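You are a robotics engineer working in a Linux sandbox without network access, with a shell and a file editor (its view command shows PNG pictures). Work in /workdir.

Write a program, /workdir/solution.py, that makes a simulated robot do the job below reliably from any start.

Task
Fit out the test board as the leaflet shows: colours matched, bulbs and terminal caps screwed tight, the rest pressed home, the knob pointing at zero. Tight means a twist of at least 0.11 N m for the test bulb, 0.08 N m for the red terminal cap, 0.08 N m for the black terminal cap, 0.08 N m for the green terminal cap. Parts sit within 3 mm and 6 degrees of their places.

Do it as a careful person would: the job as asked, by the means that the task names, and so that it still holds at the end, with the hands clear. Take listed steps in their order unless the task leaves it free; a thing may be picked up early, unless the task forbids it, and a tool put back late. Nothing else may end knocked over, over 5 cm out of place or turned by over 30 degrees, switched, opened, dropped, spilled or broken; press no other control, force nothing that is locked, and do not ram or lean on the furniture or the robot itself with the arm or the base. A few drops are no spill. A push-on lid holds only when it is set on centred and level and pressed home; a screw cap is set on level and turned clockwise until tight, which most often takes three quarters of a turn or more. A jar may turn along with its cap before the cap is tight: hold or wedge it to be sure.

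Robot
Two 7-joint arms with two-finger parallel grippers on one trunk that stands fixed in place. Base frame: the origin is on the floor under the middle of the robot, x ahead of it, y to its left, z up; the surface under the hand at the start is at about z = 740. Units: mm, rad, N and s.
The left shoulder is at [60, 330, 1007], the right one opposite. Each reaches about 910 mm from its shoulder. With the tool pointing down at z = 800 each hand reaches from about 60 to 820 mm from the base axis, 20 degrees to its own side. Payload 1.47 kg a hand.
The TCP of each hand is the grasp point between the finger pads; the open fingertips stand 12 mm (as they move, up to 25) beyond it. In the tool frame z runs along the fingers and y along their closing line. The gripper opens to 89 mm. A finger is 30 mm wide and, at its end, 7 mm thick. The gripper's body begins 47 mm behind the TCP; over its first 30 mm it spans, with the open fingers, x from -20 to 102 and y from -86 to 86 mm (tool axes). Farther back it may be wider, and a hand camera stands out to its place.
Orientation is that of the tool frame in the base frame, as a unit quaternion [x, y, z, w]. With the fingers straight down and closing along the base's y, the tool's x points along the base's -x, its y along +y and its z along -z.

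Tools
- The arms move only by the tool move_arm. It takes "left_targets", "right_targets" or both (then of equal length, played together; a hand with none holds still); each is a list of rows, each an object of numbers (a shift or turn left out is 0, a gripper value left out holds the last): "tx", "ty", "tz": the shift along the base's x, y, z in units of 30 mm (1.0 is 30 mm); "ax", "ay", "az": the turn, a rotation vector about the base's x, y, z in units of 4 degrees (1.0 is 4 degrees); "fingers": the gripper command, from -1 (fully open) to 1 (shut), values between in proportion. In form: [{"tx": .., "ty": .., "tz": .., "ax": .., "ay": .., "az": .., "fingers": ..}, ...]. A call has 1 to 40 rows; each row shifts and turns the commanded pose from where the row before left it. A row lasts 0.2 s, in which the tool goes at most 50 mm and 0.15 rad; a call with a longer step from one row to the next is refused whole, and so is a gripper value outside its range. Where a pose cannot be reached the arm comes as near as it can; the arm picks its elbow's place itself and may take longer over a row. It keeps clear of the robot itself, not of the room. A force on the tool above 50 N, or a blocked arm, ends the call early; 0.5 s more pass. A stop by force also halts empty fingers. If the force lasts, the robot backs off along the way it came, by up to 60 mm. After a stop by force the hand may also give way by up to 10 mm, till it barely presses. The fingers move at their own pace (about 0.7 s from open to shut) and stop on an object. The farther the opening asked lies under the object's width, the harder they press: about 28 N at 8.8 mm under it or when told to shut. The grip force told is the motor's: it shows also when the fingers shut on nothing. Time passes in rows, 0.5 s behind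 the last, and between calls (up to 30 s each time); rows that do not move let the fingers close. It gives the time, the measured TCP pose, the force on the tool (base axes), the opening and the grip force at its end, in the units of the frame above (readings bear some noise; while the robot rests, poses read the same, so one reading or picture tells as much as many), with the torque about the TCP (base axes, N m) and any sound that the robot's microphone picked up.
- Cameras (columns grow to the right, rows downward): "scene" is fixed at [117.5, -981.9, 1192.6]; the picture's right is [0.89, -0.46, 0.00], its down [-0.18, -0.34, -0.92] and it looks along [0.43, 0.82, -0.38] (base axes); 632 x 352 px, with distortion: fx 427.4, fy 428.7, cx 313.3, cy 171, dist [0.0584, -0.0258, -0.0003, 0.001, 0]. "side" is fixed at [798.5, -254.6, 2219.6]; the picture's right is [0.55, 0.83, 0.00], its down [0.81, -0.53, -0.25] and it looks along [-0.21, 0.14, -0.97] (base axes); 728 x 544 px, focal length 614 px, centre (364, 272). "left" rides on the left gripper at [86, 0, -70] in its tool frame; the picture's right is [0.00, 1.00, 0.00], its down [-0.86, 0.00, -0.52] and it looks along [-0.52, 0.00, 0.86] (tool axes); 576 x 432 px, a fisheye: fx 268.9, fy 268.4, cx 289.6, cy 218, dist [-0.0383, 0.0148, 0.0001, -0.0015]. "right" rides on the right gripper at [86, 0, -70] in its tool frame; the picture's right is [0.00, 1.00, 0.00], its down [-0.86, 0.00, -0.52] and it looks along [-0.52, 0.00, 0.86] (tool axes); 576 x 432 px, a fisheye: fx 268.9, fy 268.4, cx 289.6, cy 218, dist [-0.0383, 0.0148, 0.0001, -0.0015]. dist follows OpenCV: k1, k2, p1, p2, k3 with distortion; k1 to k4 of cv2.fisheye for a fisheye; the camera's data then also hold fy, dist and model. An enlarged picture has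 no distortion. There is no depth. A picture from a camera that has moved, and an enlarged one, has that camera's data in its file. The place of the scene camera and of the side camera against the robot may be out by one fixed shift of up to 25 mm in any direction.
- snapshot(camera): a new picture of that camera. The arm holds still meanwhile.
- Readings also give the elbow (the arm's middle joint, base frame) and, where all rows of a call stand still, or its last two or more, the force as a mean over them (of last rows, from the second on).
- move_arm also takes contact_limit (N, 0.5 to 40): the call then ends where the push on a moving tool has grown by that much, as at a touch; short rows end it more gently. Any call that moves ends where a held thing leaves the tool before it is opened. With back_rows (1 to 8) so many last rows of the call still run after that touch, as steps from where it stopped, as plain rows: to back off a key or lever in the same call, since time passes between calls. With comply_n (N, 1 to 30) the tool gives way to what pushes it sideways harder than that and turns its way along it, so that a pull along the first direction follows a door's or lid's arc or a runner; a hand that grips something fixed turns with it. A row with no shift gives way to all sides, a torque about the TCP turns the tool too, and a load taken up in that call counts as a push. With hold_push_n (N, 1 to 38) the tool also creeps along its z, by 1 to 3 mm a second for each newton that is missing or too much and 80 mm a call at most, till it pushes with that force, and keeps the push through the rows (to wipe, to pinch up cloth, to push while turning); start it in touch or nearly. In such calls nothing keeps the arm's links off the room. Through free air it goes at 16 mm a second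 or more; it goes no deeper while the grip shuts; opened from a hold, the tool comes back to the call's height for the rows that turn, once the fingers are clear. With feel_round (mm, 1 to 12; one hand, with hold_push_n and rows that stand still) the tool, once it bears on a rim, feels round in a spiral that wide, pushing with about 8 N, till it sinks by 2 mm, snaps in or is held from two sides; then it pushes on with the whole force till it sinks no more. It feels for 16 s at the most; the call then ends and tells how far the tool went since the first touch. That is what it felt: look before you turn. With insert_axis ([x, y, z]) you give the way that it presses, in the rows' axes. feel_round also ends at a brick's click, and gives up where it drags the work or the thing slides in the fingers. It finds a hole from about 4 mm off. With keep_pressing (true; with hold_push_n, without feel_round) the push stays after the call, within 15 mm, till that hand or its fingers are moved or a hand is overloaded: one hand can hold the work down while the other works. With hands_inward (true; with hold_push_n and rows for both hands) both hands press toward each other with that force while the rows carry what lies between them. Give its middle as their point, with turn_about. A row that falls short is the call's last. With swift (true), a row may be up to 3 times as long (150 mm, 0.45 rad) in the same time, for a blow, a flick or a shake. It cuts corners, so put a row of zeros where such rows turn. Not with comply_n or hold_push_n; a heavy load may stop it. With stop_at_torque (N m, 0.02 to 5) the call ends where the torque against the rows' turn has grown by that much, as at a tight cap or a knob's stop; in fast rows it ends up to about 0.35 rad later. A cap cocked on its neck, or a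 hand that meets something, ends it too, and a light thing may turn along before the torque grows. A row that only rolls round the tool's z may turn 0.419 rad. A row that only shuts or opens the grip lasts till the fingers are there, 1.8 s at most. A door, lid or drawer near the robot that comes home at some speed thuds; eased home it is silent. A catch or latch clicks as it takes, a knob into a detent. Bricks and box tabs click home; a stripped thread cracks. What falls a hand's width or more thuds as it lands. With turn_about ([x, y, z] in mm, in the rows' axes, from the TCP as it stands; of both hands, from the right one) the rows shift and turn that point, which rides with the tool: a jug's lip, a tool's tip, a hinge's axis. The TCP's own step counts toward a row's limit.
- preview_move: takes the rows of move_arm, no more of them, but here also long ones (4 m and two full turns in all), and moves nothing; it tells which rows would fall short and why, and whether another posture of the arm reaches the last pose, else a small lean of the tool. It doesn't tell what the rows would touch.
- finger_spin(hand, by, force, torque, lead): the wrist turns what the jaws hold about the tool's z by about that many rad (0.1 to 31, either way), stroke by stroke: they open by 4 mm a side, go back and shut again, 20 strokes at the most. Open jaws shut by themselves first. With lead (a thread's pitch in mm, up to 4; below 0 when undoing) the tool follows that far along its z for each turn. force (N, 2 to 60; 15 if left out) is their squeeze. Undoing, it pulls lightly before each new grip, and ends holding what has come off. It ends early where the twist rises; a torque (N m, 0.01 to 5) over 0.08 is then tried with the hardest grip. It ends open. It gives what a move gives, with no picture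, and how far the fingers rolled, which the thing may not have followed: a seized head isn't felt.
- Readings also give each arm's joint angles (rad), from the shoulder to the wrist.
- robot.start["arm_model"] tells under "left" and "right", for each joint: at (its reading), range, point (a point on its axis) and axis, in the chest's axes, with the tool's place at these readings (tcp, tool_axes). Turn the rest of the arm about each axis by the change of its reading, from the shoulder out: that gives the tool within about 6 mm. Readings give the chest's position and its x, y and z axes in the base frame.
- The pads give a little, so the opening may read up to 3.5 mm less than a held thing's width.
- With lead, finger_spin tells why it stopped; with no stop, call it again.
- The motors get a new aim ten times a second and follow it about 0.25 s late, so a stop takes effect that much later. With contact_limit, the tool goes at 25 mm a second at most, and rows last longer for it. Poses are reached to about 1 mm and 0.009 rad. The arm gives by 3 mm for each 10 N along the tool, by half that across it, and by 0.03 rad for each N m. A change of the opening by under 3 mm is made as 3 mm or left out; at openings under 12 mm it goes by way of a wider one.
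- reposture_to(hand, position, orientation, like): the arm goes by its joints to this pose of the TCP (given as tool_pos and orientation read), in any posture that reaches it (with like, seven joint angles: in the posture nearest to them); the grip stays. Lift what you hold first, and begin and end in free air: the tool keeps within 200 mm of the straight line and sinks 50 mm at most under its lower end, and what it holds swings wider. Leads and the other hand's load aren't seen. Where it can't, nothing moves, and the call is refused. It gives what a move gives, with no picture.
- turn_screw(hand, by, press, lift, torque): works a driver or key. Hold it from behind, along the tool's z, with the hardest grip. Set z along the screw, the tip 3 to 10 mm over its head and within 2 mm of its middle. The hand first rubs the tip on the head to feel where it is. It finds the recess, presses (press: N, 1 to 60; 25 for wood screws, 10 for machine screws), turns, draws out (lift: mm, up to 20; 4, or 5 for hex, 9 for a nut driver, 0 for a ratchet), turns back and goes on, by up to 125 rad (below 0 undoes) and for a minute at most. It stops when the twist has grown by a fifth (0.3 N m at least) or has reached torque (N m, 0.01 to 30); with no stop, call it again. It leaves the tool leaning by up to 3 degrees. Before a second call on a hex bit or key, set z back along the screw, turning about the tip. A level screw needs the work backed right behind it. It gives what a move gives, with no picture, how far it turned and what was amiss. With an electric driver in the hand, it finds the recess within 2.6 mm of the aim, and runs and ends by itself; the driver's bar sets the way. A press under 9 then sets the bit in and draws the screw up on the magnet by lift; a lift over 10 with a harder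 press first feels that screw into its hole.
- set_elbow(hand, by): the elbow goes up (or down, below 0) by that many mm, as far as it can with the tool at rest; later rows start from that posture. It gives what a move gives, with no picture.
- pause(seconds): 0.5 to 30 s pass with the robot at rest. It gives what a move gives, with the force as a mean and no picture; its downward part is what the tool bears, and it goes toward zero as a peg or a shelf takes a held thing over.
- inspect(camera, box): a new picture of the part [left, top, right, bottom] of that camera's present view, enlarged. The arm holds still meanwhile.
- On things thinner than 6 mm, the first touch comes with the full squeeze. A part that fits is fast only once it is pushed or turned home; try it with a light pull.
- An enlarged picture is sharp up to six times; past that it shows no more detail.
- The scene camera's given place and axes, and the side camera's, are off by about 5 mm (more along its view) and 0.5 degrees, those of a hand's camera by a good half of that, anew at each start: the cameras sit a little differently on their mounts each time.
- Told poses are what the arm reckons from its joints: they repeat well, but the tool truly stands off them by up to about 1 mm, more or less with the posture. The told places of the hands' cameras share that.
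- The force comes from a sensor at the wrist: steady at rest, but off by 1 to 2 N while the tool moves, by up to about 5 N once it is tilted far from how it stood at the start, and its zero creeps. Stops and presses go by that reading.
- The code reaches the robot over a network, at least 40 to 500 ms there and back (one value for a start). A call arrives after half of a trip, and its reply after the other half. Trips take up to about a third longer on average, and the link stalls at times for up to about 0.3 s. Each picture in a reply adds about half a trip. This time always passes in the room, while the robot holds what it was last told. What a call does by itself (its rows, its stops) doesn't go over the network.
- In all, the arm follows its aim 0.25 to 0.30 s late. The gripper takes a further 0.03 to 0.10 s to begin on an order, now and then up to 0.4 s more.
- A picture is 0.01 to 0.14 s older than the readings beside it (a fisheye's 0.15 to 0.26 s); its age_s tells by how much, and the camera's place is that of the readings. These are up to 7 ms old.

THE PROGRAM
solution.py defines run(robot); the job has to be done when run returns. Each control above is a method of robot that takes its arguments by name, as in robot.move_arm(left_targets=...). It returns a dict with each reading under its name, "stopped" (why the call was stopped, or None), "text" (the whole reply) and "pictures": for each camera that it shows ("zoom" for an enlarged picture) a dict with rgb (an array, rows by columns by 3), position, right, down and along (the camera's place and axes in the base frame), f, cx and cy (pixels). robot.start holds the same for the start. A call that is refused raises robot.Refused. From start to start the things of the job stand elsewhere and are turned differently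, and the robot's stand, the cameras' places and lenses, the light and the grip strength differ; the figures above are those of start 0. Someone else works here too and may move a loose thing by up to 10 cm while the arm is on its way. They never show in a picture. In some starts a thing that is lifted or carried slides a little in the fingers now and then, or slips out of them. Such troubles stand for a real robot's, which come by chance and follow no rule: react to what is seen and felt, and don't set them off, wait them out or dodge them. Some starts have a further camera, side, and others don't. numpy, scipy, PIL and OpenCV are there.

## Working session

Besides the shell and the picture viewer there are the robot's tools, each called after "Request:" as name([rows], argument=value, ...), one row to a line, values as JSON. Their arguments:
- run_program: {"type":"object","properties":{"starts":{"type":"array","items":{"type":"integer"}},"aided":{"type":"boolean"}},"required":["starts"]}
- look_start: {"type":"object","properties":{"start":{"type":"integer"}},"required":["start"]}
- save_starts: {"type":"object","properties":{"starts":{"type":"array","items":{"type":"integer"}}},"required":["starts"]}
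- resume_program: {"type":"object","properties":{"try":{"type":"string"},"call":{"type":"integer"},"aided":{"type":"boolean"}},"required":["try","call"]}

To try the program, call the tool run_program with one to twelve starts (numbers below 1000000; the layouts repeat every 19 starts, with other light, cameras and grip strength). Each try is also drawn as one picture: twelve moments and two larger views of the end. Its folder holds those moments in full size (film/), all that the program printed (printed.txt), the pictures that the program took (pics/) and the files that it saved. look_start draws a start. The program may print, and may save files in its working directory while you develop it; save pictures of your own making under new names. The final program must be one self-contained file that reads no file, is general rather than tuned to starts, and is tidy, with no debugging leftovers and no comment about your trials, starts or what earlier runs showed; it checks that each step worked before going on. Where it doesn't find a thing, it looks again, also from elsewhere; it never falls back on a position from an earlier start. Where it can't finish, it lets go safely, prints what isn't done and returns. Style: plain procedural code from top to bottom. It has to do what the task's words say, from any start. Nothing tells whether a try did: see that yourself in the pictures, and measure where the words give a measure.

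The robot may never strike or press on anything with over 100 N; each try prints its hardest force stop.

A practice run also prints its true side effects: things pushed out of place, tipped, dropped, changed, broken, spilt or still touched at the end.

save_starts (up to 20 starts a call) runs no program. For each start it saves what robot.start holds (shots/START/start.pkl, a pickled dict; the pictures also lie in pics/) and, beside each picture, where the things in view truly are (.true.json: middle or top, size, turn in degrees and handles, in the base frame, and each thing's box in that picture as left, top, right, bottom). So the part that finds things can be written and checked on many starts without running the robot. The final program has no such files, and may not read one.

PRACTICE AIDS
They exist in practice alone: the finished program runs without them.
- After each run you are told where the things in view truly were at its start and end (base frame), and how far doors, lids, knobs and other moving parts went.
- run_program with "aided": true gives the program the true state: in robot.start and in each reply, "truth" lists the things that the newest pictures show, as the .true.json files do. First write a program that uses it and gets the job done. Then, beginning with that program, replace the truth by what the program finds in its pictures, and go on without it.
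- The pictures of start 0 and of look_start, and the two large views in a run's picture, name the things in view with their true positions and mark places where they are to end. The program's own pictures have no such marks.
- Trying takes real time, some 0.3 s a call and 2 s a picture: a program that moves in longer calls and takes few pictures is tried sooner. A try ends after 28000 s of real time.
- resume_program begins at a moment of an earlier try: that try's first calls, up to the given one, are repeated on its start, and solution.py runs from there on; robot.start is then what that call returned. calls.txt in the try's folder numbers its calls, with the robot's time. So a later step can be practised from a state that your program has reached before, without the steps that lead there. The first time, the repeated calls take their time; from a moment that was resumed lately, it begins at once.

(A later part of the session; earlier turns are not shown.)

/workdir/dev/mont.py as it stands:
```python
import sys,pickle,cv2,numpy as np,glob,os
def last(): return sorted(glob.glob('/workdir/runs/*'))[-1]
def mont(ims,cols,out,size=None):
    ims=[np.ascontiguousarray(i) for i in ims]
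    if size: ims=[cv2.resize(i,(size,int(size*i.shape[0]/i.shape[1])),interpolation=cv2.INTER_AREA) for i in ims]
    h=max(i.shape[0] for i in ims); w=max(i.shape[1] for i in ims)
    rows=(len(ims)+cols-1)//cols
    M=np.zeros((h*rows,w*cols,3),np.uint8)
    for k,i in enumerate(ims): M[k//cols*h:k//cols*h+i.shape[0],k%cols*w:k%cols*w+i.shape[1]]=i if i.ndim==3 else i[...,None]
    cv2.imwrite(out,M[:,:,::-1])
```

View /workdir/pics/a.png

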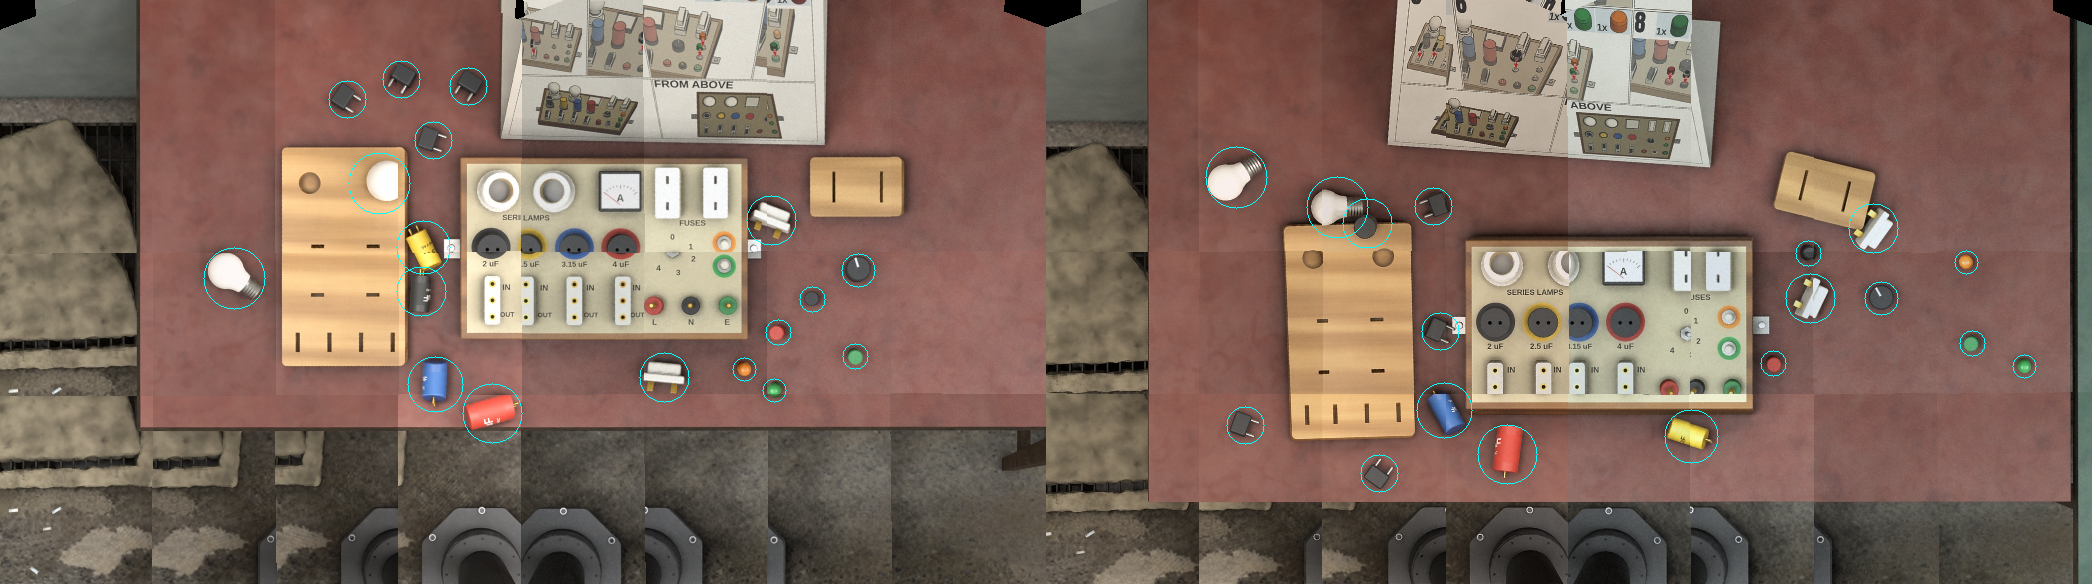

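```bash
cd /workdir && sed -n 373,380p runs/016_start28/log.txt | cut -c1-330; sed -n 395,400p runs/016_start28/log.txt | cut -c1-330; sed -n 416,422p runs/016_start28/log.txt | cut -c1-330; sed -n 641,644p runs/016_start28/log.txt | cut -c1-330;  sed -n 708,711p runs/016_start28/log.txt | cut -c1-330; sed -n 727,731p runs/016_start28/log.txt | cut -c1-330; grep -n "table" runs/016_start28/log.txt | cut -c1-300; cat dev/topview.py dev/data.py dev/fake.py
```

```text
[290 783] PICK yellow capacitor left carry [626.93 127.99 753.59] cost 31.76 z [-0. -0. -1.] w 27.00 39.00
[291 788] swing right [ 363.09 -542.22 1007.  ] dq [-1.05 -1.08 -0.31  1.27  0.04 -0.16  0.04]
[292 792] swing left [598.23 114.26 839.17] dq [ 0.97  0.86  0.02 -0.55  0.01 -0.32  0.82]
[294 794]     pins [3.77 0.8 ] -2
[294 794]   hover yellow capacitor fit 1.06 1.29 moved [ 0.05 -0.04  0.31] [1.8  1.14 0.02]
[295 799]    > move_arm left {'contact_limit': 5} [598.3 114.1 788.4] F [-0.4, 0.2, 1.6] w 38.90 stopped in row 14 (left hand): the force on the tool changed by as much as was asked
[297 803] SETBACK the yellow capacitor could not be gripped
[298 804] swing left [563.45  90.07 978.43] dq [ 0.25 -0.29 -0.11  0.1  -0.28  0.09 -0.53]
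[304 811] PICK yellow capacitor left carry [626.76 128.1  753.48] cost 32.08 z [-0. -0. -1.] w 27.00 39.00
[305 818] swing left [598.45 113.92 839.12] dq [-0.02  0.09  0.16  0.29 -0.15 -0.39 -2.17]
[307 821]     pins [ 0.95 -1.03] -46
[307 821]   hover yellow capacitor fit 0.94 1.10 moved [0.05 0.1  0.21] [41.14 20.3  -0.53]
[308 825]    > move_arm left {'contact_limit': 5} [598.5 114.2 788.6] F [-0.8, 0.5, 1.3] w 39.20 stopped in row 14 (left hand): the force on the tool changed by as much as was asked
[310 829] SETBACK the yellow capacitor could not be gripped
[317 839] PICK yellow capacitor left carry [627.01 127.62 753.61] cost 32.44 z [-0.01 -0.   -1.  ] w 27.00 41.00
[318 846] swing left [602.91 115.49 837.2 ] dq [-0.08  0.11  0.22  0.26 -0.18 -0.37  0.99]
[320 848]     pins [3.43 0.75] 0
[320 848]   hover yellow capacitor fit 1.04 1.25 moved [0.2  0.35 0.13] [-0.18 -0.07 -0.24]
[321 852]    > move_arm left {'contact_limit': 5} [603.7 116.  788.3] F [-0.8, 0.3, 1.3] w 41.40 stopped in row 13 (left hand): the force on the tool changed by as much as was asked
[323 856] SETBACK the yellow capacitor could not be gripped
[324 857] swing left [563.67  90.07 978.43] dq [ 0.28 -0.3  -0.13  0.11 -0.27  0.08 -0.54]
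[514 1235]   hover link fit 1.50 1.55 moved [ 0.58 -1.06 -0.03] [ 0.18 -0.11  0.27]
[515 1241]    > move_arm right {'contact_limit': 5} [468.5 101.6 766.7] F [0.2, -0.3, 0.4] w 47.40 
[518 1246] SETBACK the link could not be gripped
[519 1248] swing right [416.05 -11.16 962.16] dq [ 0.   -0.76 -0.15  0.74  0.4  -0.35 -0.16]
[589 1370]   hover link fit 1.40 1.38 moved [ 0.05  0.1  -0.06] [ 0.02 -0.02 -0.  ]
[590 1375]    > move_arm left {'contact_limit': 5} [771.6 113.9 769.2] F [-0.7, 0.2, 0.9] w 52.20 
[593 1381] SETBACK the link could not be gripped
[600 1389]   stock link [836.23  69.66 745.58] 1.42 1.42 (np.float64(0.25343021605715416), np.float64(0.582214344102948))
[603 1397]   hover link fit 1.40 1.51 moved [-0.19  0.01 -0.11] [-0.04  0.04 -0.56]
[604 1402]    > move_arm left {'contact_limit': 5} [820.2 229.5 769.7] F [-0.6, 1.0, 0.5] w 46.60 
[606 1405]    > move_arm left {} [820.7 229.4 824.7] F [-0.5, 1.0, 0.5] w 0.00 stopped in row 5 (left hand): the held thing left the tool; the commanded pose is now the measured one
[606 1405] SETBACK the link slipped out of the fingers
[607 1407] swing left [754.22 178.52 975.19] dq [-0.05 -0.45  0.19  0.28  0.18  0.15 -1.27]
6:[50 79] table 394.00 1072.00 -704.00 500.00 leaflet [ 762.27 -394.    772.88   26.  ] racks [array([615., 234., 282., 164.]), array([ 706., -436.,   72.,  120.])]
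20:[72 122] table 394.00 1066.00 -704.00 494.00 leaflet [ 764.17 -392.    771.55   26.  ] racks [array([615., 229., 282., 162.]), array([ 705., -435.,   74.,  122.])]
import sys; sys.path.insert(0,'/workdir/dev')
from data import *
RUN={n:(f'runs/013_start{n}' if n in(4,8) or n>9 else f'runs/012_start{n}') for n in range(19)}
def load_scene(n):
    d=pickle.load(open(f'/workdir/dev/scene{n}.pkl','rb'))
    for k,v in d['world'].items(): setattr(W,k,v)
    K={k.name:k for k in S.KINDS}
    W.parts=[S.SimpleNamespace(kind=K[a],pose=p,grip={},done=False,setbacks=0) for a,p in d['parts']]; W.held=dict.fromkeys(S.HANDS); W.steps=list(S.STEPS); W.failed_grasps=[]; W.to_look_at=[]; S.redraw()
def top(n,step=1.3):
    V=views(RUN[n])[:24]; load_scene(n); corner=np.array([190.,-680]); shape=(int(760/step),int(1360/step))
    best=np.full(shape,1e9); im=np.zeros(shape+(3,),np.uint8); g=np.moveaxis(np.indices(shape),0,-1)*step+corner
    for v in V:
        a=S.overhead(v,v.rgb,corner,shape,step,748); d=np.linalg.norm(g-S.eye(v)[:2,3],axis=-1); d[~np.isfinite(a[...,0])]=1e9
        m=d<best; im[m]=a[m]; best[m]=d[m]
    for p in W.parts:
        c=(S.middle(p)[:2]-corner)/step; cv2.circle(im,(int(c[1]),int(c[0])),int(p.kind.radius/step+3),(0,255,255),1)
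    return im[::-1,::-1]
if __name__=='__main__':
    mont([top(int(n)) for n in sys.argv[1:]],2,'/workdir/pics/a.png')
import sys,pickle,glob,json,cv2,numpy as np
sys.path.insert(0,'/workdir'); sys.path.insert(0,'/workdir/dev')
import solution as S
from mont import mont
W=S.world
def load(run):
    d=pickle.load(open(run+'/views.pkl','rb')); W.mount=d['mount']; W.mount_error={h:m.copy() for h,m in d['mount_error'].items()}; W.table=740.
    for k,v in enumerate(d['views']): v.number=k
    return d['views']
def pix(run,v):
    v.rgb=cv2.imread(sorted(glob.glob(run+'/pics/*_zoom.png'),key=lambda f:int(f.split('/')[-1].split('_')[0]))[v.number])[:,:,::-1].copy(); return v
def views(run): return [pix(run,v) for v in load(run)]
def truth(n):
    best=[]
    for f in glob.glob(f'/workdir/shots/{n%19}/pics/*.true.json'):
        for o in json.load(open(f))['things']:
            if not any(o['name']==b['name'] and o['centre']==b['centre'] for b in best): best.append(o)
    return best
def draw(v,kind,place,size=200,pad=1.25):
    c=S.apply(place,kind.middle); u=S.project(v,c); r=kind.radius*pad*v.f/S.apply(S.inverse(S.eye(v)),c)[2]; k=size/(2*r)
    im=cv2.warpAffine(v.rgb,np.array([[k,0,size/2-k*u[0]],[0,k,size/2-k*u[1]]]),(size,size),flags=cv2.INTER_CUBIC)
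    ch,rim=S.visible_edges(kind,place,v)
    for p,b in zip((S.project(v,S.apply(place,kind.edges.points[ch]))-u)*k+size/2,rim): cv2.circle(im,(int(p[0]*8),int(p[1]*8)),5,(0,255,255) if b else (255,0,255),-1,cv2.LINE_AA,3)
    return im
def scene(run):
    V=views(run); W.cast={}; W.parts=[]; W.held=dict.fromkeys(S.HANDS); W.mount_error={h:np.eye(4) for h in S.HANDS}
    S.balance_colours(V[:24]); S.find_board(V[:24]); ok=S.true_up(V[:32]); S.map_fixtures(V[:24]); return V
def compare(parts,n):
    out=[]
    for o in truth(n):
        name={'test bulb':'bulb','fuse carrier':'fuse','shorting link':'link','regulator knob':'knob'}.get(o['name'],o['name'])
        d=[S.middle(p)-o['centre'] for p in parts if p.kind.name==name]
        d=min(d,key=np.linalg.norm) if d else np.ones(3)*99
        out.append((name,d))
    return out
"""kinematic stand-in robot for dry runs"""
import pickle,numpy as np,sys
sys.path.insert(0,'/workdir')
import solution as S
from scipy.spatial.transform import Rotation
class Fake:
    class Refused(Exception): pass
    def __init__(s,n):
        s.start=pickle.load(open(f'/workdir/shots/{n}/start.pkl','rb')); s.r={k:v for k,v in s.start.items() if k!='pictures'}; s.r['text']=''; s.r['stopped']=None; s.n=0
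    def pose(s,h): return S.pose(Rotation.from_quat(s.r[h+'_orientation']).as_matrix(),s.r[h+'_tool_pos'])
    def put(s,h,T):
        q=S.posture(h,T,np.array(s.r[h+'_joint angles']))
        if q is None: print('fake: unreachable',h,T[:3,3]); return
        s.r[h+'_tool_pos']=T[:3,3].copy(); s.r[h+'_orientation']=Rotation.from_matrix(T[:3,:3]).as_quat(); s.r[h+'_joint angles']=q
    def move_arm(s,**k):
        s.r=dict(s.r); s.n+=1
        for h in S.HANDS:
            for row in k.get(h+'_targets',[]):
                d=np.array([row.get(a,0) for a in('tx','ty','tz')])*30; w=np.radians([4*row.get(a,0) for a in('ax','ay','az')])
                assert np.linalg.norm(d)<=50 and np.linalg.norm(w)<=.15,(d,w)
                T=s.pose(h)
                if d.any() or w.any(): s.put(h,S.pose(Rotation.from_rotvec(w).as_matrix()@T[:3,:3],T[:3,3]+d))
                if 'fingers' in row: s.r[h+'_width']=(1-row['fingers'])*44.5
                s.r['time']+=.2
        s.r['time']+=.8
        return s.r
    def reposture_to(s,hand,position,orientation,like):
        s.r=dict(s.r); s.n+=1; s.r[hand+'_tool_pos']=np.array(position); s.r[hand+'_orientation']=np.array(orientation); s.r[hand+'_joint angles']=np.array(like); s.r['time']+=3.5
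        return s.r
    def set_elbow(s,hand,by): s.r=dict(s.r); s.put(hand,s.pose(hand)); return s.r
    def inspect(s,camera,box):
        c=s.pose(camera)@S.world.mount[camera]
        if s.verbose: print(camera,box,c[:3,3].round(),s.pose(camera)[:3,2].round(2),round(s.r['time']))
        return dict(s.r,pictures={'zoom':dict(rgb=None,f=500,cx=288,cy=288,position=c[:3,3],right=c[:3,0],along=c[:3,2])})
    verbose=True
if __name__=='__main__':
    S.run(Fake(int(sys.argv[1]))); print(open('/tmp/log.txt').read())
```

```bash
cd /workdir && for r in runs/01[456]_start*; do [ -f $r/log.txt ] && grep -nE -B7 "slipped" $r/log.txt | grep -vE "maybe|pins|stock" | cut -c1-210 | sed "s|^|${r#runs/} |" ; done | head -90; grep -n -B6 -A3 -E "above 50|force on the tool (rose|was|exceed)" runs/016_start29/log.txt | cut -c1-250 | head -30
```

```text
016_start28 723-[600 1389]     leaning link 1.31 1.32 2.38 [-0.    0.18  0.91]
016_start28 724-[600 1389]   found link [764.11 107.23 745.91] axis [ 0.32  0.95 -0.  ] share 0.79 fit 1.31
016_start28 725-[600 1389] PICK link left carry [819.96 227.61 745.88] cost 37.89 z [ 0.32  0.49 -0.81] w 29.00 47.00
016_start28 726-[601 1394] swing left [800.85 197.79 823.02] dq [ 0.29  0.33 -0.23 -0.03 -0.69 -0.3   1.71]
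016_start28 727-[603 1397]   hover link fit 1.40 1.51 moved [-0.19  0.01 -0.11] [-0.04  0.04 -0.56]
016_start28 728-[604 1402]    > move_arm left {'contact_limit': 5} [820.2 229.5 769.7] F [-0.6, 1.0, 0.5] w 46.60 
016_start28 729-[606 1405]    > move_arm left {} [820.7 229.4 824.7] F [-0.5, 1.0, 0.5] w 0.00 stopped in row 5 (left hand): the held thing left the tool; the commanded pose is now the measured one
016_start28 730:[606 1405] SETBACK the link slipped out of the fingers
016_start29 556-[607 1290]      sink 4.00 [-0.62  0.08  2.84] F [-1.3 -1.6 26. ] ['snap']
016_start29 557-[608 1291]      eased [-0.22  0.58  2.84] F [0.  0.  0.1] ['snap']
016_start29 558-[611 1294]   seated link 1.11 [-0.47  0.09 -0.16] [ 0.23 -0.36  0.37]
016_start29 559-[611 1294] PICK knob right carry [ 351.89 -395.03  749.17] cost 27.49 z [-0.1   0.02 -0.99] w 31.96 49.96
016_start29 560-[613 1299]   hover knob fit 1.20 1.35 moved [-0.9  -0.2  -0.03] [ 0.02  0.08 -0.06]
016_start29 561-[614 1304]    > move_arm right {'contact_limit': 5} [ 352.3 -396.1  768.9] F [0.0, -0.2, -0.9] w 48.80 
016_start29 562-[616 1307]    > move_arm right {} [ 352.5 -396.1  820.6] F [-0.3, -0.7, -0.6] w 0.00 stopped in row 5 (right hand): the held thing left the tool; the commanded pose is now the measured one
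016_start29 563:[616 1307] SETBACK the knob slipped out of the fingers
016_start31 445-[462 983] PICK bulb right side [ 420.   -186.    759.77] cost 10.20 z [-0.1  -0.17 -0.98] w 26.00 44.00
016_start31 446-[463 985] swing left [384.84 168.01 925.2 ] dq [-0.55 -1.02 -0.    1.13  0.09 -0.13  0.78]
016_start31 447-[464 988] swing left [ 363.09  542.22 1007.  ] dq [-1.09 -0.09 -0.01 -0.15  0.06  0.19  0.22]
016_start31 448-[465 990] swing right [ 442.59 -146.88  833.45] dq [ 1.11  0.52 -0.01 -0.05 -0.11 -0.3  -0.48]
016_start31 449-[467 992]   hover bulb fit 1.12 0.72 moved [ 1.29 -1.86 -0.44] [ 0.31 -0.24 -8.17]
016_start31 450-[468 998]    > move_arm right {'contact_limit': 5} [ 440.9 -162.6  770.3] F [0.7, -0.6, 0.6] w 44.10 
016_start31 451-[470 1002]    > move_arm right {} [ 440.1 -162.6  821.7] F [0.7, -0.9, 0.3] w 0.00 stopped in row 5 (right hand): the held thing left the tool; the commanded pose is now the measured one
016_start31 452:[470 1002] SETBACK the bulb slipped out of the fingers
016_start31 --
016_start31 504-[527 1189] PICK bulb right side [ 420.   -186.    759.76] cost 10.20 z [-0.1  -0.17 -0.98] w 26.00 44.00
016_start31 505-[527 1189] swing left [387.04 170.06 924.5 ] dq [-0.53 -1.   -0.01  1.07  0.02 -0.07  0.83]
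016_start31 506-[528 1192] swing left [ 363.09  542.22 1007.  ] dq [-1.05 -0.06 -0.02 -0.19  0.    0.24  0.31]
016_start31 507-[529 1195] swing right [ 442.59 -146.88  833.45] dq [ 1.11  0.52 -0.01 -0.05 -0.11 -0.31 -0.48]
016_start31 508-[531 1198]   hover bulb fit 1.16 0.73 moved [-0.42  0.35 -0.38] [ 0.3  -0.23 -1.49]
016_start31 509-[532 1204]    > move_arm right {'contact_limit': 5} [ 436.1 -157.5  770. ] F [1.1, -0.3, 1.1] w 44.80 
016_start31 510-[534 1208]    > move_arm right {} [ 436.1 -157.3  815.5] F [0.8, -0.4, 0.6] w 0.00 stopped in row 4 (right hand): the held thing left the tool; the commanded pose is now the measured one
016_start31 511:[534 1208] SETBACK the bulb slipped out of the fingers
```

```bash
cd /workdir && grep -h "SLID" runs/016_start*/log.txt | wc -l; for r in runs/016_start*; do echo $r $(grep -c SLID $r/log.txt) $(grep -c "PICK" $r/log.txt) $(grep -c "SETBACK" $r/log.txt); done; grep -h -o "stopped in row.*" runs/016_start*/log.txt | sed 's/[0-9]\+/N/g' | cut -c1-120| sort | uniq -c | sort -rn | head; grep -n "hardest" runs/016_start29/log.txt | head -3; grep -n -E "50 N|force" runs/016_start29/log.txt | grep -v "changed by as much" | grep -v finger_spin | cut -c1-260 | head
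```

```text
45
runs/016_start20 1 28 2
runs/016_start23 4 25 3
runs/016_start25 1 22 0
runs/016_start26 5 21 40
runs/016_start28 1 38 39
runs/016_start29 8 28 6
runs/016_start31 23 30 29
runs/016_start33 2 30 40
    129 stopped in row N (left hand): the force on the tool changed by as much as was asked
    109 stopped in row N (right hand): the force on the tool changed by as much as was asked
      4 stopped in row N (right hand): the torque grew by the amount asked; the commanded pose is now the measured one
      4 stopped in row N (right hand): it sank and bears again, or is held from two sides; the commanded pose is now the measure
      3 stopped in row N (right hand): the held thing left the tool; the commanded pose is now the measured one
      3 stopped in row N (left hand): it sank and bears again, or is held from two sides; the commanded pose is now the measured
      1 stopped in row N (right hand): the force on the tool passed its limit at N N (the readings are from after the stop); the
      1 stopped in row N (left hand): the held thing left the tool; the commanded pose is now the measured one
455:[484 1074]    > move_arm right {'contact_limit': 5} [240.6 322.  773.6] F [-0.9, 0.0, -0.8] w 41.00 stopped in row 15 (right hand): the force on the tool passed its limit at 50 N (the readings are from after the stop); the commanded pose is now the measure
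```

```bash
cd /workdir && sed -n 448,475p runs/016_start29/log.txt | grep -v maybe | cut -c1-330; echo; grep -E "SLID" runs/016_start*/log.txt | cut -c6-170
```

```text
[476 1060]    > move_arm right {} [366.9  36.3 834.9] F [-1.2, -2.8, 28.2] w 0.00 heard: snap
[476 1060]      sink 4.00 [-0.02 -0.44  2.74] F [-1.3 -2.6 28.1] ['snap']
[477 1062]      eased [ 0.18 -0.94  2.84] F [ 0.2 -0.2 -0.8] ['snap']
[480 1065]   seated link 1.14 [ 0.38  0.08 -0.74] [ 0.21  0.04 -0.34]
[480 1065] PICK link right carry [240.35 314.89 746.  ] cost 30.47 z [-0.05  0.2  -0.98] w 29.00 41.00
[481 1068] swing right [241.49 309.81 832.38] dq [ 0.37  0.53  0.03 -0.62  0.11 -0.1   0.1 ]
[483 1070]   hover link fit 1.32 1.54 moved [ 0.86  0.42 -0.06] [ 0.16  0.06 -0.24]
[484 1074]    > move_arm right {'contact_limit': 5} [240.6 322.  773.6] F [-0.9, 0.0, -0.8] w 41.00 stopped in row 15 (right hand): the force on the tool passed its limit at 50 N (the readings are from after the stop); the commanded pose is now the measured one
[486 1077] SETBACK the link could not be gripped
[487 1079] swing right [221.92 195.06 958.57] dq [ 0.1  -0.66 -0.11  0.71  0.08 -0.34  0.42]
[489 1081] look failed [241.22 315.31 740.  ]
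[489 1081] look failed [241.22 315.31 740.  ]
[489 1081] swing right [265.74 293.6  988.05] dq [-0.09  0.67  0.04 -1.22 -0.07  1.    0.07]
[493 1086]     leaning link 1.31 1.31 1.46 [-0.04  0.06  0.13]
[493 1086]   found link [240.34 315.73 746.  ] axis [-0.21  0.98 -0.  ] share 0.83 fit 1.31
[493 1086] PICK link right carry [240.34 315.73 746.  ] cost 35.16 z [-0.09  0.4  -0.91] w 29.00 41.00
[494 1090] swing right [244.33 297.38 830.  ] dq [ 0.02  0.17  0.12  0.27  0.04 -0.65 -0.55]
[496 1091]   hover link fit 1.31 1.49 moved [-0.22  0.05 -0.16] [0.06 0.16 0.06]
[497 1096]    > move_arm right {'contact_limit': 5} [237.7 323.1 771. ] F [-0.6, 0.4, -0.5] w 41.30 
[500 1100]   grip link right 1 fit 1.43 foot moved [ 0.17  0.96 -0.85] turned [-0.22 -1.7  -0.4 ] 
[500 1100] PUT link right [271. 150. 746.] z [-0.41  0.   -0.91]
[500 1100] swing right [258.4  150.   816.14] dq [-0.21 -0.13 -0.03  0.12  0.07  0.6  -1.54]
[502 1103]   grip link right 1 fit 1.42 foot moved [ 0.12  0.77 -0.35] turned [ 0.01 -1.77  0.  ] 
[503 1108]    > move_arm right {'contact_limit': 4} [258.7 150.1 770.3] F [-1.7, -0.5, 2.5] w 29.20 

016_start20/log.txt:[175 339]   grip bulb left 1 fit 0.81 foot moved [-0.63  0.32  2.87] turned [-0.11 -1.1   0.01] SLID
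016_start23/log.txt:[207 375]   grip bulb left 1 fit 0.63 foot moved [-2.    0.35  0.49] turned [-0.27 -1.63 -0.08] SLID
016_start23/log.txt:[225 481]   grip bulb left 1 fit 0.72 foot moved [-0.87 -0.11  1.86] turned [ 0.03 -0.61 -0.05] SLID
016_start23/log.txt:[229 490]   grip bulb left 1 fit 0.76 foot moved [-6.27  4.01  9.31] turned [ -2.21 -10.69   0.66] SLID
016_start23/log.txt:[615 1252]   grip link left 2 fit 0.88 foot moved [ 1.89  0.52 -0.49] turned [-0.22  0.37 -0.06] SLID
016_start25/log.txt:[218 468]   grip bulb right 1 fit 0.62 foot moved [-2.18  0.04  0.21] turned [-0.14 -1.94 -0.04] SLID
016_start26/log.txt:[191 490]   grip bulb left 1 fit 0.75 foot moved [-1.81  0.39  3.4 ] turned [-0.13 -2.55  0.17] SLID
016_start26/log.txt:[198 506]   grip bulb left 1 fit 0.82 foot moved [ 1.44 -0.37 -2.19] turned [ 0.12  2.38 -0.16] SLID
016_start26/log.txt:[205 517]   grip bulb left 1 fit 0.81 foot moved [-1.71  0.18  2.64] turned [-0.06 -2.71  0.02] SLID
016_start26/log.txt:[220 544]   grip bulb left 1 fit 0.58 foot moved [-0.98  0.22  1.93] turned [-0.22 -1.88  0.14] SLID
016_start26/log.txt:[728 1537]   grip link left 1 fit 1.34 foot moved [0.12 0.04 6.17] turned [0.12 1.1  0.05] SLID
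016_start28/log.txt:[131 272]   grip fuse right 1 fit 0.96 foot moved [ 0.29 -0.62 -2.7 ] turned [ 2.77 -0.34 -0.51] SLID
016_start29/log.txt:[84 172]   grip fuse right 2 fit 0.79 foot moved [ 1.4   0.77 -1.62] turned [-0.03  1.27  0.19] SLID
016_start29/log.txt:[198 460]   grip bulb left 1 fit 0.95 foot moved [-6.04  2.3  13.19] turned [ -1.15 -12.65   1.94] SLID
016_start29/log.txt:[221 508]   grip bulb right 1 fit 0.82 foot moved [-1.54  1.95  0.38] turned [-0.61 -1.    0.2 ] SLID
016_start29/log.txt:[325 789]   grip blue capacitor left 2 fit 0.77 foot moved [ 0.69  0.04 -3.14] turned [-2.31  1.55 -0.96] SLID
016_start29/log.txt:[516 1134]   grip link right 2 fit 0.85 foot moved [ 1.6   0.11 -2.81] turned [ 0.15  0.85 -0.08] SLID
016_start29/log.txt:[587 1258]   grip link left 1 fit 0.84 foot moved [-2.8   0.01  2.7 ] turned [ 0.   -1.7  -0.08] SLID
016_start29/log.txt:[724 1505]   grip red terminal cap left 1 fit 1.07 foot moved [-0.59  0.09 -2.49] turned [-0.01 -3.78 -0.02] SLID
016_start29/log.txt:[737 1531]   grip red terminal cap left 1 fit 0.92 foot moved [-1.19  0.25  2.23] turned [ 0.11  2.39 -0.04] SLID
016_start31/log.txt:[93 205]   grip fuse left 1 fit 0.87 foot moved [-0.32 -2.13  5.18] turned [ 0.97 -0.18  0.18] SLID
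016_start31/log.txt:[164 353]   grip fuse left 2 fit 1.00 foot moved [-2.39  0.42  0.53] turned [-0.26 -3.01  0.14] SLID
016_start31/log.txt:[226 488]   grip fuse left 2 fit 1.00 foot moved [-1.28 -0.44  2.5 ] turned [ 0.45 -1.05  0.04] SLID
016_start31/log.txt:[250 540]   grip fuse left 2 fit 0.83 foot moved [ 1.67 -0.16 -2.53] turned [ 0.15  1.36 -0.05] SLID
016_start31/log.txt:[302 656]   grip fuse right 1 fit 1.28 foot moved [-0.36  1.1  -4.77] turned [ 0.46 -0.19 -0.18] SLID
016_start31/log.txt:[357 769]   grip fuse left 2 fit 0.83 foot moved [ 1.55 -0.27 -2.78] turned [-0.06  3.56  0.24] SLID
016_start31/log.txt:[383 828]   grip fuse right 1 fit 1.13 foot moved [-4.09  0.38 -2.95] turned [ 0.55 -6.23 -0.36] SLID
016_start31/log.txt:[409 883]   grip fuse right 1 fit 0.94 foot moved [-3.12  0.54 -4.26] turned [ 0.47 -5.9   0.08] SLID
016_start31/log.txt:[415 892]   grip fuse right 2 fit 1.10 foot moved [ 2.44 -0.76  4.07] turned [ 0.1   4.48 -0.02] SLID
016_start31/log.txt:[444 950]   grip bulb left 1 fit 1.02 foot moved [ 0.18 -0.96  7.62] turned [ 0.49  0.58 -0.22] SLID
016_start31/log.txt:[457 972]   grip bulb left 1 fit 1.20 foot moved [1.32 0.96 5.52] turned [-0.6   6.42 -0.49] SLID
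016_start31/log.txt:[488 1036]   grip bulb right 2 fit 0.86 foot moved [-3.39 -0.62 10.78] turned [ -0.24 -11.04   1.21] SLID
016_start31/log.txt:[496 1053]   grip bulb left 1 fit 0.64 foot moved [ 5.93 -0.73 -0.78] turned [ 0.36  5.65 -0.04] SLID
016_start31/log.txt:[504 1066]   grip bulb left 1 fit 0.61 foot moved [-1.8  -0.13  1.37] turned [ 0.12 -1.8   0.02] SLID
016_start31/log.txt:[519 1168]   grip bulb left 1 fit 0.98 foot moved [-0.19  2.86  0.67] turned [-0.76  0.05 -2.71] SLID
016_start31/log.txt:[552 1242]   grip bulb right 2 fit 0.71 foot moved [ 1.6  -1.42  3.23] turned [ 0.14 -0.31  0.52] SLID
016_start31/log.txt:[558 1255]   grip bulb left 2 fit 0.70 foot moved [ 1.19 -0.44 -2.12] turned [ 0.24  0.02 -0.05] SLID
016_start31/log.txt:[855 1935]   grip blue capacitor left 2 fit 0.91 foot moved [ 2.1  -0.32 -1.55] turned [0.04 0.56 0.32] SLID
016_start31/log.txt:[941 2112]   grip link left 2 fit 0.94 foot moved [ 2.79 -0.53 -1.19] turned [ 0.14 -1.61 -0.36] SLID
016_start31/log.txt:[1094 2432]   grip link left 1 fit 0.80 foot moved [-0.12 -2.   -0.16] turned [0.81 0.27 0.17] SLID
016_start31/log.txt:[1180 2597]   grip knob right 1 fit 0.90 foot moved [-0.53  0.3   5.17] turned [ 0.05 -0.3  -0.07] SLID
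016_start31/log.txt:[1190 2613]   grip knob right 1 fit 0.98 foot moved [-1.64  0.52  1.65] turned [-0.42 -0.89 -0.2 ] SLID
016_start31/log.txt:[1297 2806]   grip red terminal cap right 1 fit 0.98 foot moved [-1.73  0.66  1.4 ] turned [-0.15  0.52 -0.08] SLID
016_start33/log.txt:[267 566]   grip bulb right 1 fit 0.62 foot moved [-2.55  0.29  0.39] turned [ 0.05 -2.19  0.09] SLID
016_start33/log.txt:[565 1120]   grip red capacitor left 1 fit 0.77 foot moved [-14.78  -0.33  -7.54] turned [  0.63 -17.05   0.34] SLID
```

```bash
cd /workdir && sed -n '400,520p' runs/016_start31/log.txt | grep -vE "maybe|swing|stock|sink" | cut -c1-220
```

```text
[409 883]   grip fuse right 1 fit 0.94 foot moved [-3.12  0.54 -4.26] turned [ 0.47 -5.9   0.08] SLID
[411 888] SETBACK the fuse did not go in
[415 892]   grip fuse right 2 fit 1.10 foot moved [ 2.44 -0.76  4.07] turned [ 0.1   4.48 -0.02] SLID
[415 892] SET fuse right [647.97 -99.56 789.86] cost 0.29
[417 896]   grip fuse right 1 fit 1.08 foot moved [0.48 0.71 0.14] turned [-0.18  0.88  0.31] 
[418 900]    > move_arm right {'contact_limit': 5} [ 645.5 -102.   838.3] F [0.5, -0.2, -0.4] w 42.20 
[418 900]   over [-0.55  0.25 14.31]
[424 909]    > move_arm right {} [ 645.5 -101.8  825.8] F [2.4, 1.8, 10.4] w 42.20 heard: snap
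[425 911]      eased [-0.25  0.65  4.21] F [1.3 1.5 1. ] ['snap']
[429 919]    > move_arm right {'contact_limit': 4} [648.4 -98.8 838.9] F [0.2, -0.5, 0.7] w 0.00 stopped in row 14 (right hand): the force on the tool changed by as much as was asked
[429 919]   touch at 0.29 ['snap']
[432 923]   seated fuse 0.84 [-0.74  0.52  0.53] [ 0.48 -0.3   0.11]
[432 923] PICK bulb left carry [721.76 226.39 759.9 ] cost 20.10 z [-0.01 -0.02 -1.  ] w 45.27 63.27
[435 929]   hover bulb fit 1.12 1.43 moved [-0.54 -1.74  0.01] [ 0.05 -0.02  0.55]
[436 934]    > move_arm left {'contact_limit': 5} [729.7 236.  776.5] F [-0.3, -0.4, 0.8] w 62.70 
[439 939]   grip bulb left 1 fit 0.80 foot moved [-0.   -0.25  0.26] turned [0.12 0.11 0.17] 
[439 939] PUT bulb left [ 438.3  -154.3   752.65] z [ 0.01  0.02 -1.  ]
[444 950]   grip bulb left 1 fit 1.02 foot moved [ 0.18 -0.96  7.62] turned [ 0.49  0.58 -0.22] SLID
[445 953]    > move_arm left {'contact_limit': 4} [ 412.8 -198.6  797.9] F [-0.9, 0.2, 0.5] w 43.70 stopped in row 8 (left hand): the force on the tool changed by as much as was asked
[446 956] SETBACK something is in the way of the bulb
[447 956]   grip bulb left 1 fit 0.88 foot moved [-0.32  0.05  0.08] turned [-0.03 -0.1   0.11] 
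[447 956] PUT bulb left [ 438.3  -154.3   752.65] z [ 0.01  0.02 -1.  ]
[449 958]   grip bulb left 1 fit 0.99 foot moved [-0.51  0.25  0.51] turned [-0.11 -0.01  0.18] 
[450 962]    > move_arm left {'contact_limit': 4} [ 411.9 -198.8  796.2] F [-0.6, 0.0, 0.3] w 43.70 stopped in row 11 (left hand): the force on the tool changed by as much as was asked
[451 964] SETBACK something is in the way of the bulb
[452 964]   grip bulb left 1 fit 0.85 foot moved [-0.48  0.13  0.12] turned [-0.08 -0.5   0.2 ] 
[452 964] PUT bulb left [ 438.3  -154.3   752.65] z [ 0.01  0.02 -1.  ]
[454 966]   grip bulb left 1 fit 0.96 foot moved [-0.2   0.52 -0.  ] turned [-0.28 -0.44  0.07] 
[455 970]    > move_arm left {'contact_limit': 4} [ 411.4 -198.3  792.9] F [-1.2, -0.3, 0.3] w 43.70 stopped in row 11 (left hand): the force on the tool changed by as much as was asked
[456 972] SETBACK something is in the way of the bulb
[457 972]   grip bulb left 1 fit 1.20 foot moved [1.32 0.96 5.52] turned [-0.6   6.42 -0.49] SLID
[457 972] PUT bulb left [ 438.3  -154.3   752.65] z [ 0.07  0.12 -0.99]
[459 974]   grip bulb left 1 fit 1.13 foot moved [ 0.72 -0.09  1.29] turned [-0.02  1.9  -0.16] 
[460 979]    > move_arm left {'contact_limit': 4} [ 409.8 -201.5  783.6] F [-1.0, 0.1, 0.7] w 43.70 stopped in row 17 (left hand): the force on the tool changed by as much as was asked
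[462 983] PICK bulb right side [ 420.   -186.    759.77] cost 10.20 z [-0.1  -0.17 -0.98] w 26.00 44.00
[467 992]   hover bulb fit 1.12 0.72 moved [ 1.29 -1.86 -0.44] [ 0.31 -0.24 -8.17]
[468 998]    > move_arm right {'contact_limit': 5} [ 440.9 -162.6  770.3] F [0.7, -0.6, 0.6] w 44.10 
[470 1002]    > move_arm right {} [ 440.1 -162.6  821.7] F [0.7, -0.9, 0.3] w 0.00 stopped in row 5 (right hand): the held thing left the tool; the commanded pose is now the measured one
[470 1002] SETBACK the bulb slipped out of the fingers
[477 1011]     pins [ 2.31 -3.22] -2
[477 1011]     leaning bulb 1.00 1.01 1.06 [ 0.   -0.12 -0.65]
[477 1011]   found bulb [ 429.37 -174.64  759.87] axis [-0.57 -0.8   0.19] share 0.88 fit 1.00
[477 1011] PICK bulb right side [ 429.37 -174.64  759.87] cost 12.64 z [-0.01 -0.01 -1.  ] w 26.00 44.00
[480 1019]   hover bulb fit 1.00 0.84 moved [ 0.73  0.19 -0.25] [ 0.45 -0.37 -2.12]
[481 1024]    > move_arm right {'contact_limit': 5} [ 448.2 -149.8  771.6] F [0.6, -0.3, 0.5] w 44.50 
[483 1028] PASS bulb right side
[488 1036]   grip bulb right 2 fit 0.86 foot moved [-3.39 -0.62 10.78] turned [ -0.24 -11.04   1.21] SLID
[489 1043]    > move_arm left {'contact_limit': 5} [432.   46.7 962.8] F [-1.1, 0.1, 0.7] w 63.10 
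[494 1048]   grip bulb left 2 fit 0.49 foot moved [-0.21  0.62 -0.14] turned [-0.42 -0.1  -0.17] 
[494 1048] SET bulb left [649.91 185.44 778.36] cost 0.05
[496 1053]   grip bulb left 1 fit 0.64 foot moved [ 5.93 -0.73 -0.78] turned [ 0.36  5.65 -0.04] SLID
[497 1057]    > move_arm left {'contact_limit': 5} [650.1 185.1 869.3] F [-1.4, 0.0, 1.1] w 44.50 
[497 1057]   over [ 0.15  0.04 24.6 ]
[503 1066]      eased [-0.15  0.24 16.2 ] F [ 0.  -0.5  0.3] []
[504 1066]   grip bulb left 1 fit 0.61 foot moved [-1.8  -0.13  1.37] turned [ 0.12 -1.8   0.02] SLID
[507 1141]    > finger_spin left {'by': 22, 'force': 15, 'torque': 0.15, 'lead': 3.6} [650.1 185.2 847.5] F [-0.8, 0.5, 1.3] w 64.20 fingers rolled: 18.151 | strokes: 8 | stopped: the twist at the wrist rose to the torqu
[510 1151]    > move_arm left {'contact_limit': 4} [650.1 185.4 879.4] F [-1.2, 0.7, 1.8] w 0.00 stopped in row 22 (left hand): the force on the tool changed by as much as was asked
[510 1151]   touch at 1.71 []
[513 1154]   seated bulb 1.08 [0.13 0.22 1.72] [-0.18  1.42  0.3 ]
[513 1154] PICK bulb left carry [519.96 280.18 759.56] cost 27.05 z [-0.02  0.01 -1.  ] w 45.27 59.27
[515 1158]   hover bulb fit 1.16 1.34 moved [-0.62  0.21 -0.22] [-0.13 -0.4   0.95]
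[516 1164]    > move_arm left {'contact_limit': 5} [533.3 276.9 780.8] F [-1.0, 0.2, 1.4] w 60.00 
[519 1168]   grip bulb left 1 fit 0.98 foot moved [-0.19  2.86  0.67] turned [-0.76  0.05 -2.71] SLID
[519 1168] PUT bulb left [ 438.3  -154.3   752.65] z [ 0.01  0.02 -1.  ]
[524 1180]   grip bulb left 1 fit 1.16 foot moved [-0.3   0.07 -0.81] turned [-0.11 -0.44 -0.82] 
[525 1186]    > move_arm left {'contact_limit': 4} [ 411.4 -201.5  783.8] F [-1.7, 1.6, 5.1] w 44.10 
[527 1189] PICK bulb right side [ 420.   -186.    759.76] cost 10.20 z [-0.1  -0.17 -0.98] w 26.00 44.00
[531 1198]   hover bulb fit 1.16 0.73 moved [-0.42  0.35 -0.38] [ 0.3  -0.23 -1.49]
[532 1204]    > move_arm right {'contact_limit': 5} [ 436.1 -157.5  770. ] F [1.1, -0.3, 1.1] w 44.80 
[534 1208]    > move_arm right {} [ 436.1 -157.3  815.5] F [0.8, -0.4, 0.6] w 0.00 stopped in row 4 (right hand): the held thing left the tool; the commanded pose is now the measured one
[534 1208] SETBACK the bulb slipped out of the fingers
[541 1217]     pins [ 2.29 -3.14] -10
```

```bash
cd /workdir && awk '/PICK knob/{p=1} /PICK .*lens/{p=0} p' runs/016_start31/log.txt | grep -vE "maybe|swing|stock" | cut -c1-250; grep -h "pointer off" runs/01[456]*/log.txt; grep -h -E "knob" runs/016_start*/log.txt | grep -E "grip|hover" | cut -c1-150
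```

```text
[1172 2577] PICK knob right axial [ 483.47 -336.2   749.12] cost 0.28 z [ 0.  0. -1.] w 31.96 49.96
[1174 2580]   hover knob fit 1.15 1.36 moved [-0.18  0.34 -0.04] [-0.31  0.07  0.17]
[1175 2586]    > move_arm right {'contact_limit': 5} [ 483.4 -335.3  768.7] F [-0.2, -1.6, 0.9] w 48.60 
[1177 2590] SET knob right [567.96 -48.58 776.36] cost 0.02
[1180 2597]   grip knob right 1 fit 0.90 foot moved [-0.53  0.3   5.17] turned [ 0.05 -0.3  -0.07] SLID
[1181 2601]    > move_arm right {'contact_limit': 5} [568.2 -47.2 824.5] F [-0.4, -1.6, 0.5] w 31.50 
[1181 2601]   over [-0.29  0.76 13.84]
[1182 2602]      sink 2.50 [-0.49  0.56 13.74] F [ 0.2 -0.2  0. ] []
[1183 2604]      sink 2.50 [ 0.11  0.06 11.54] F [0.1 0.7 0.1] []
[1184 2606]      sink 2.50 [ 0.21 -0.14  8.94] F [0.2 0.1 0.1] []
[1185 2607]      sink 2.50 [ 0.01 -0.04  7.04] F [ 0.2 -0.1  0.2] []
[1186 2608]      sink 2.50 [0.31 0.36 4.24] F [0.  0.3 1.7] []
[1187 2610]      sink 4.00 [-0.09  0.16  4.24] F [0.5 0.1 6. ] []
[1188 2612]      sink 3.40 [-0.19  0.26  4.14] F [ 0.  -0.1 11.2] []
[1189 2613]      eased [-0.19  0.26  4.24] F [0.8 0.4 0.7] []
[1190 2613]   grip knob right 1 fit 0.98 foot moved [-1.64  0.52  1.65] turned [-0.42 -0.89 -0.2 ] SLID
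[1194 2622]    > move_arm right {'contact_limit': 4} [568.3 -48.6 820.8] F [-0.4, -1.4, 1.2] w 0.00 stopped in row 12 (right hand): the force on the tool changed by as much as was asked
[1194 2622]   touch at 0.89 []
[1195 2623]      sink 4.00 [-0.06 -0.22  3.69] F [ 0.2 -0.1  5.7] []
[1196 2625]      sink 4.00 [-0.06 -0.22  3.69] F [-0.1 -0.5 10.4] []
[1197 2626]      sink 4.00 [ 0.04 -0.02  3.59] F [-1.1 -0.7 15.7] []
[1198 2628]      sink 4.00 [-0.06 -0.02  3.49] F [-2.  -1.7 21.4] []
[1199 2630]      sink 4.00 [-0.16 -0.22  3.29] F [-0.3 -0.6 25. ] []
[1200 2631]    > move_arm right {} [568.  -49.  819.5] F [-1.3, -2.4, 31.2] w 0.00 heard: snap
[1200 2631]      sink 4.00 [ 0.04 -0.42  2.59] F [-0.9 -1.  30. ] ['snap']
[1201 2633]      eased [-0.76 -1.02  2.79] F [-0.2  0.  -0.3] ['snap']
[1204 2636]   pointer off -11.38
[1205 2641]    > move_arm right {'contact_limit': 5} [568.  -48.9 804.8] F [-0.2, -1.4, 0.4] w 50.50 
[1207 2644]    > move_arm right {'stop_at_torque': 0.2} [567.6 -48.2 805.2] F [-0.7, 0.5, 0.7] w 31.20 stopped in row 2 (right hand): the torque grew by the amount asked; the commanded pose is now the measured one
[1211 2649]   pointer off -9.89
[1212 2654]    > move_arm right {'contact_limit': 5} [568.  -48.7 804.5] F [-0.3, -1.0, 0.8] w 50.50 
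[1214 2656]    > move_arm right {'stop_at_torque': 0.2} [567.8 -48.3 804.8] F [-0.5, -0.4, 1.2] w 31.20 stopped in row 2 (right hand): the torque grew by the amount asked; the commanded pose is now the measured one
[1218 2661]   pointer off -8.31
[1219 2666]    > move_arm right {'contact_limit': 5} [568.4 -48.6 804.2] F [-0.4, -1.4, 1.0] w 50.50 
[1221 2668]    > move_arm right {'stop_at_torque': 0.2} [568.2 -48.1 804.5] F [-0.8, -0.8, 0.9] w 31.20 stopped in row 2 (right hand): the torque grew by the amount asked; the commanded pose is now the measured one
[1225 2673]   pointer off -6.79
[1226 2678]    > move_arm right {'contact_limit': 5} [568.  -48.2 804.7] F [-0.3, -1.0, 0.8] w 50.50 
[1228 2681]    > move_arm right {'stop_at_torque': 0.2} [568.  -47.9 804.9] F [-0.7, -0.8, 0.9] w 31.20 stopped in row 2 (right hand): the torque grew by the amount asked; the commanded pose is now the measured one
[1232 2685]   seated knob 1.25 [-0.46 -0.08 -0.19] [-0.06  0.37  5.6 ]
[699 1431]   pointer off -2.46
[729 1433]   pointer off -0.73
[611 1217]   pointer off -1.07
[864 1859]   pointer off 0.00
[653 1369]   pointer off 1.28
[1204 2636]   pointer off -11.38
[1211 2649]   pointer off -9.89
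[1218 2661]   pointer off -8.31
[1225 2673]   pointer off -6.79
[886 1654]   pointer off -1.72
[672 1387]   hover knob fit 1.14 1.34 moved [-0.36  0.64  0.  ] [-0.23  0.03  0.23]
[677 1398]   grip knob right 1 fit 0.98 foot moved [-0.58 -0.46 -0.04] turned [ 0.48 -0.1   0.18] 
[687 1412]   grip knob right 1 fit 0.84 foot moved [-0.58 -0.22  0.08] turned [ 0.33 -0.3   0.2 ] 
[700 1389]   hover knob fit 1.14 1.39 moved [-0.78 -1.11 -0.  ] [0.01 0.   0.18]
[705 1400]   grip knob left 1 fit 0.82 foot moved [-0.5  -0.13  0.2 ] turned [-0.05 -1.26 -0.01] 
[716 1415]   grip knob left 1 fit 0.90 foot moved [-0.25 -0.03 -0.2 ] turned [-0.02 -0.88 -0.  ] 
[582 1170]   hover knob fit 1.19 1.27 moved [ 0.48  0.43 -0.12] [ 0.05 -0.14 -0.12]
[590 1188]   grip knob right 1 fit 1.11 foot moved [-0.85  0.52  0.3 ] turned [-0.25 -1.13 -0.11] 
[600 1202]   grip knob right 1 fit 0.87 foot moved [-0.13  0.12 -0.28] turned [-0.04 -0.42  0.03] 
[836 1810]   hover knob fit 1.19 1.34 moved [-0.41 -0.58 -0.06] [-0.16  0.11  0.05]
[841 1822]   grip knob right 1 fit 1.13 foot moved [-0.08  0.12  0.21] turned [ 0.16 -0.93  0.  ] 
[851 1838]   grip knob right 1 fit 1.02 foot moved [-0.21  0.22  0.4 ] turned [-0.14 -1.32 -0.09] 
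[613 1299]   hover knob fit 1.20 1.35 moved [-0.9  -0.2  -0.03] [ 0.02  0.08 -0.06]
[626 1322]   hover knob fit 1.20 1.26 moved [ 0.47  0.23 -0.13] [ 0.04 -0.2   0.1 ]
[632 1337]   grip knob right 1 fit 0.97 foot moved [-0.11  0.75  0.78] turned [ 0.15 -0.59 -0.01] 
[642 1352]   grip knob right 1 fit 0.92 foot moved [-0.23  0.43  0.56] turned [-0.06 -0.9  -0.01] 
[1174 2580]   hover knob fit 1.15 1.36 moved [-0.18  0.34 -0.04] [-0.31  0.07  0.17]
[1180 2597]   grip knob right 1 fit 0.90 foot moved [-0.53  0.3   5.17] turned [ 0.05 -0.3  -0.07] SLID
[1190 2613]   grip knob right 1 fit 0.98 foot moved [-1.64  0.52  1.65] turned [-0.42 -0.89 -0.2 ] SLID
[860 1611]   hover knob fit 1.28 1.37 moved [-0.33 -0.35 -0.09] [-0.16  0.08  0.03]
[866 1626]   grip knob right 1 fit 0.97 foot moved [-0.44  0.05 -0.27] turned [ 0.19 -0.68 -0.04] 
[875 1638]   grip knob right 1 fit 0.85 foot moved [-0.33  0.3  -0.74] turned [ 0.   -0.7   0.01] 
```

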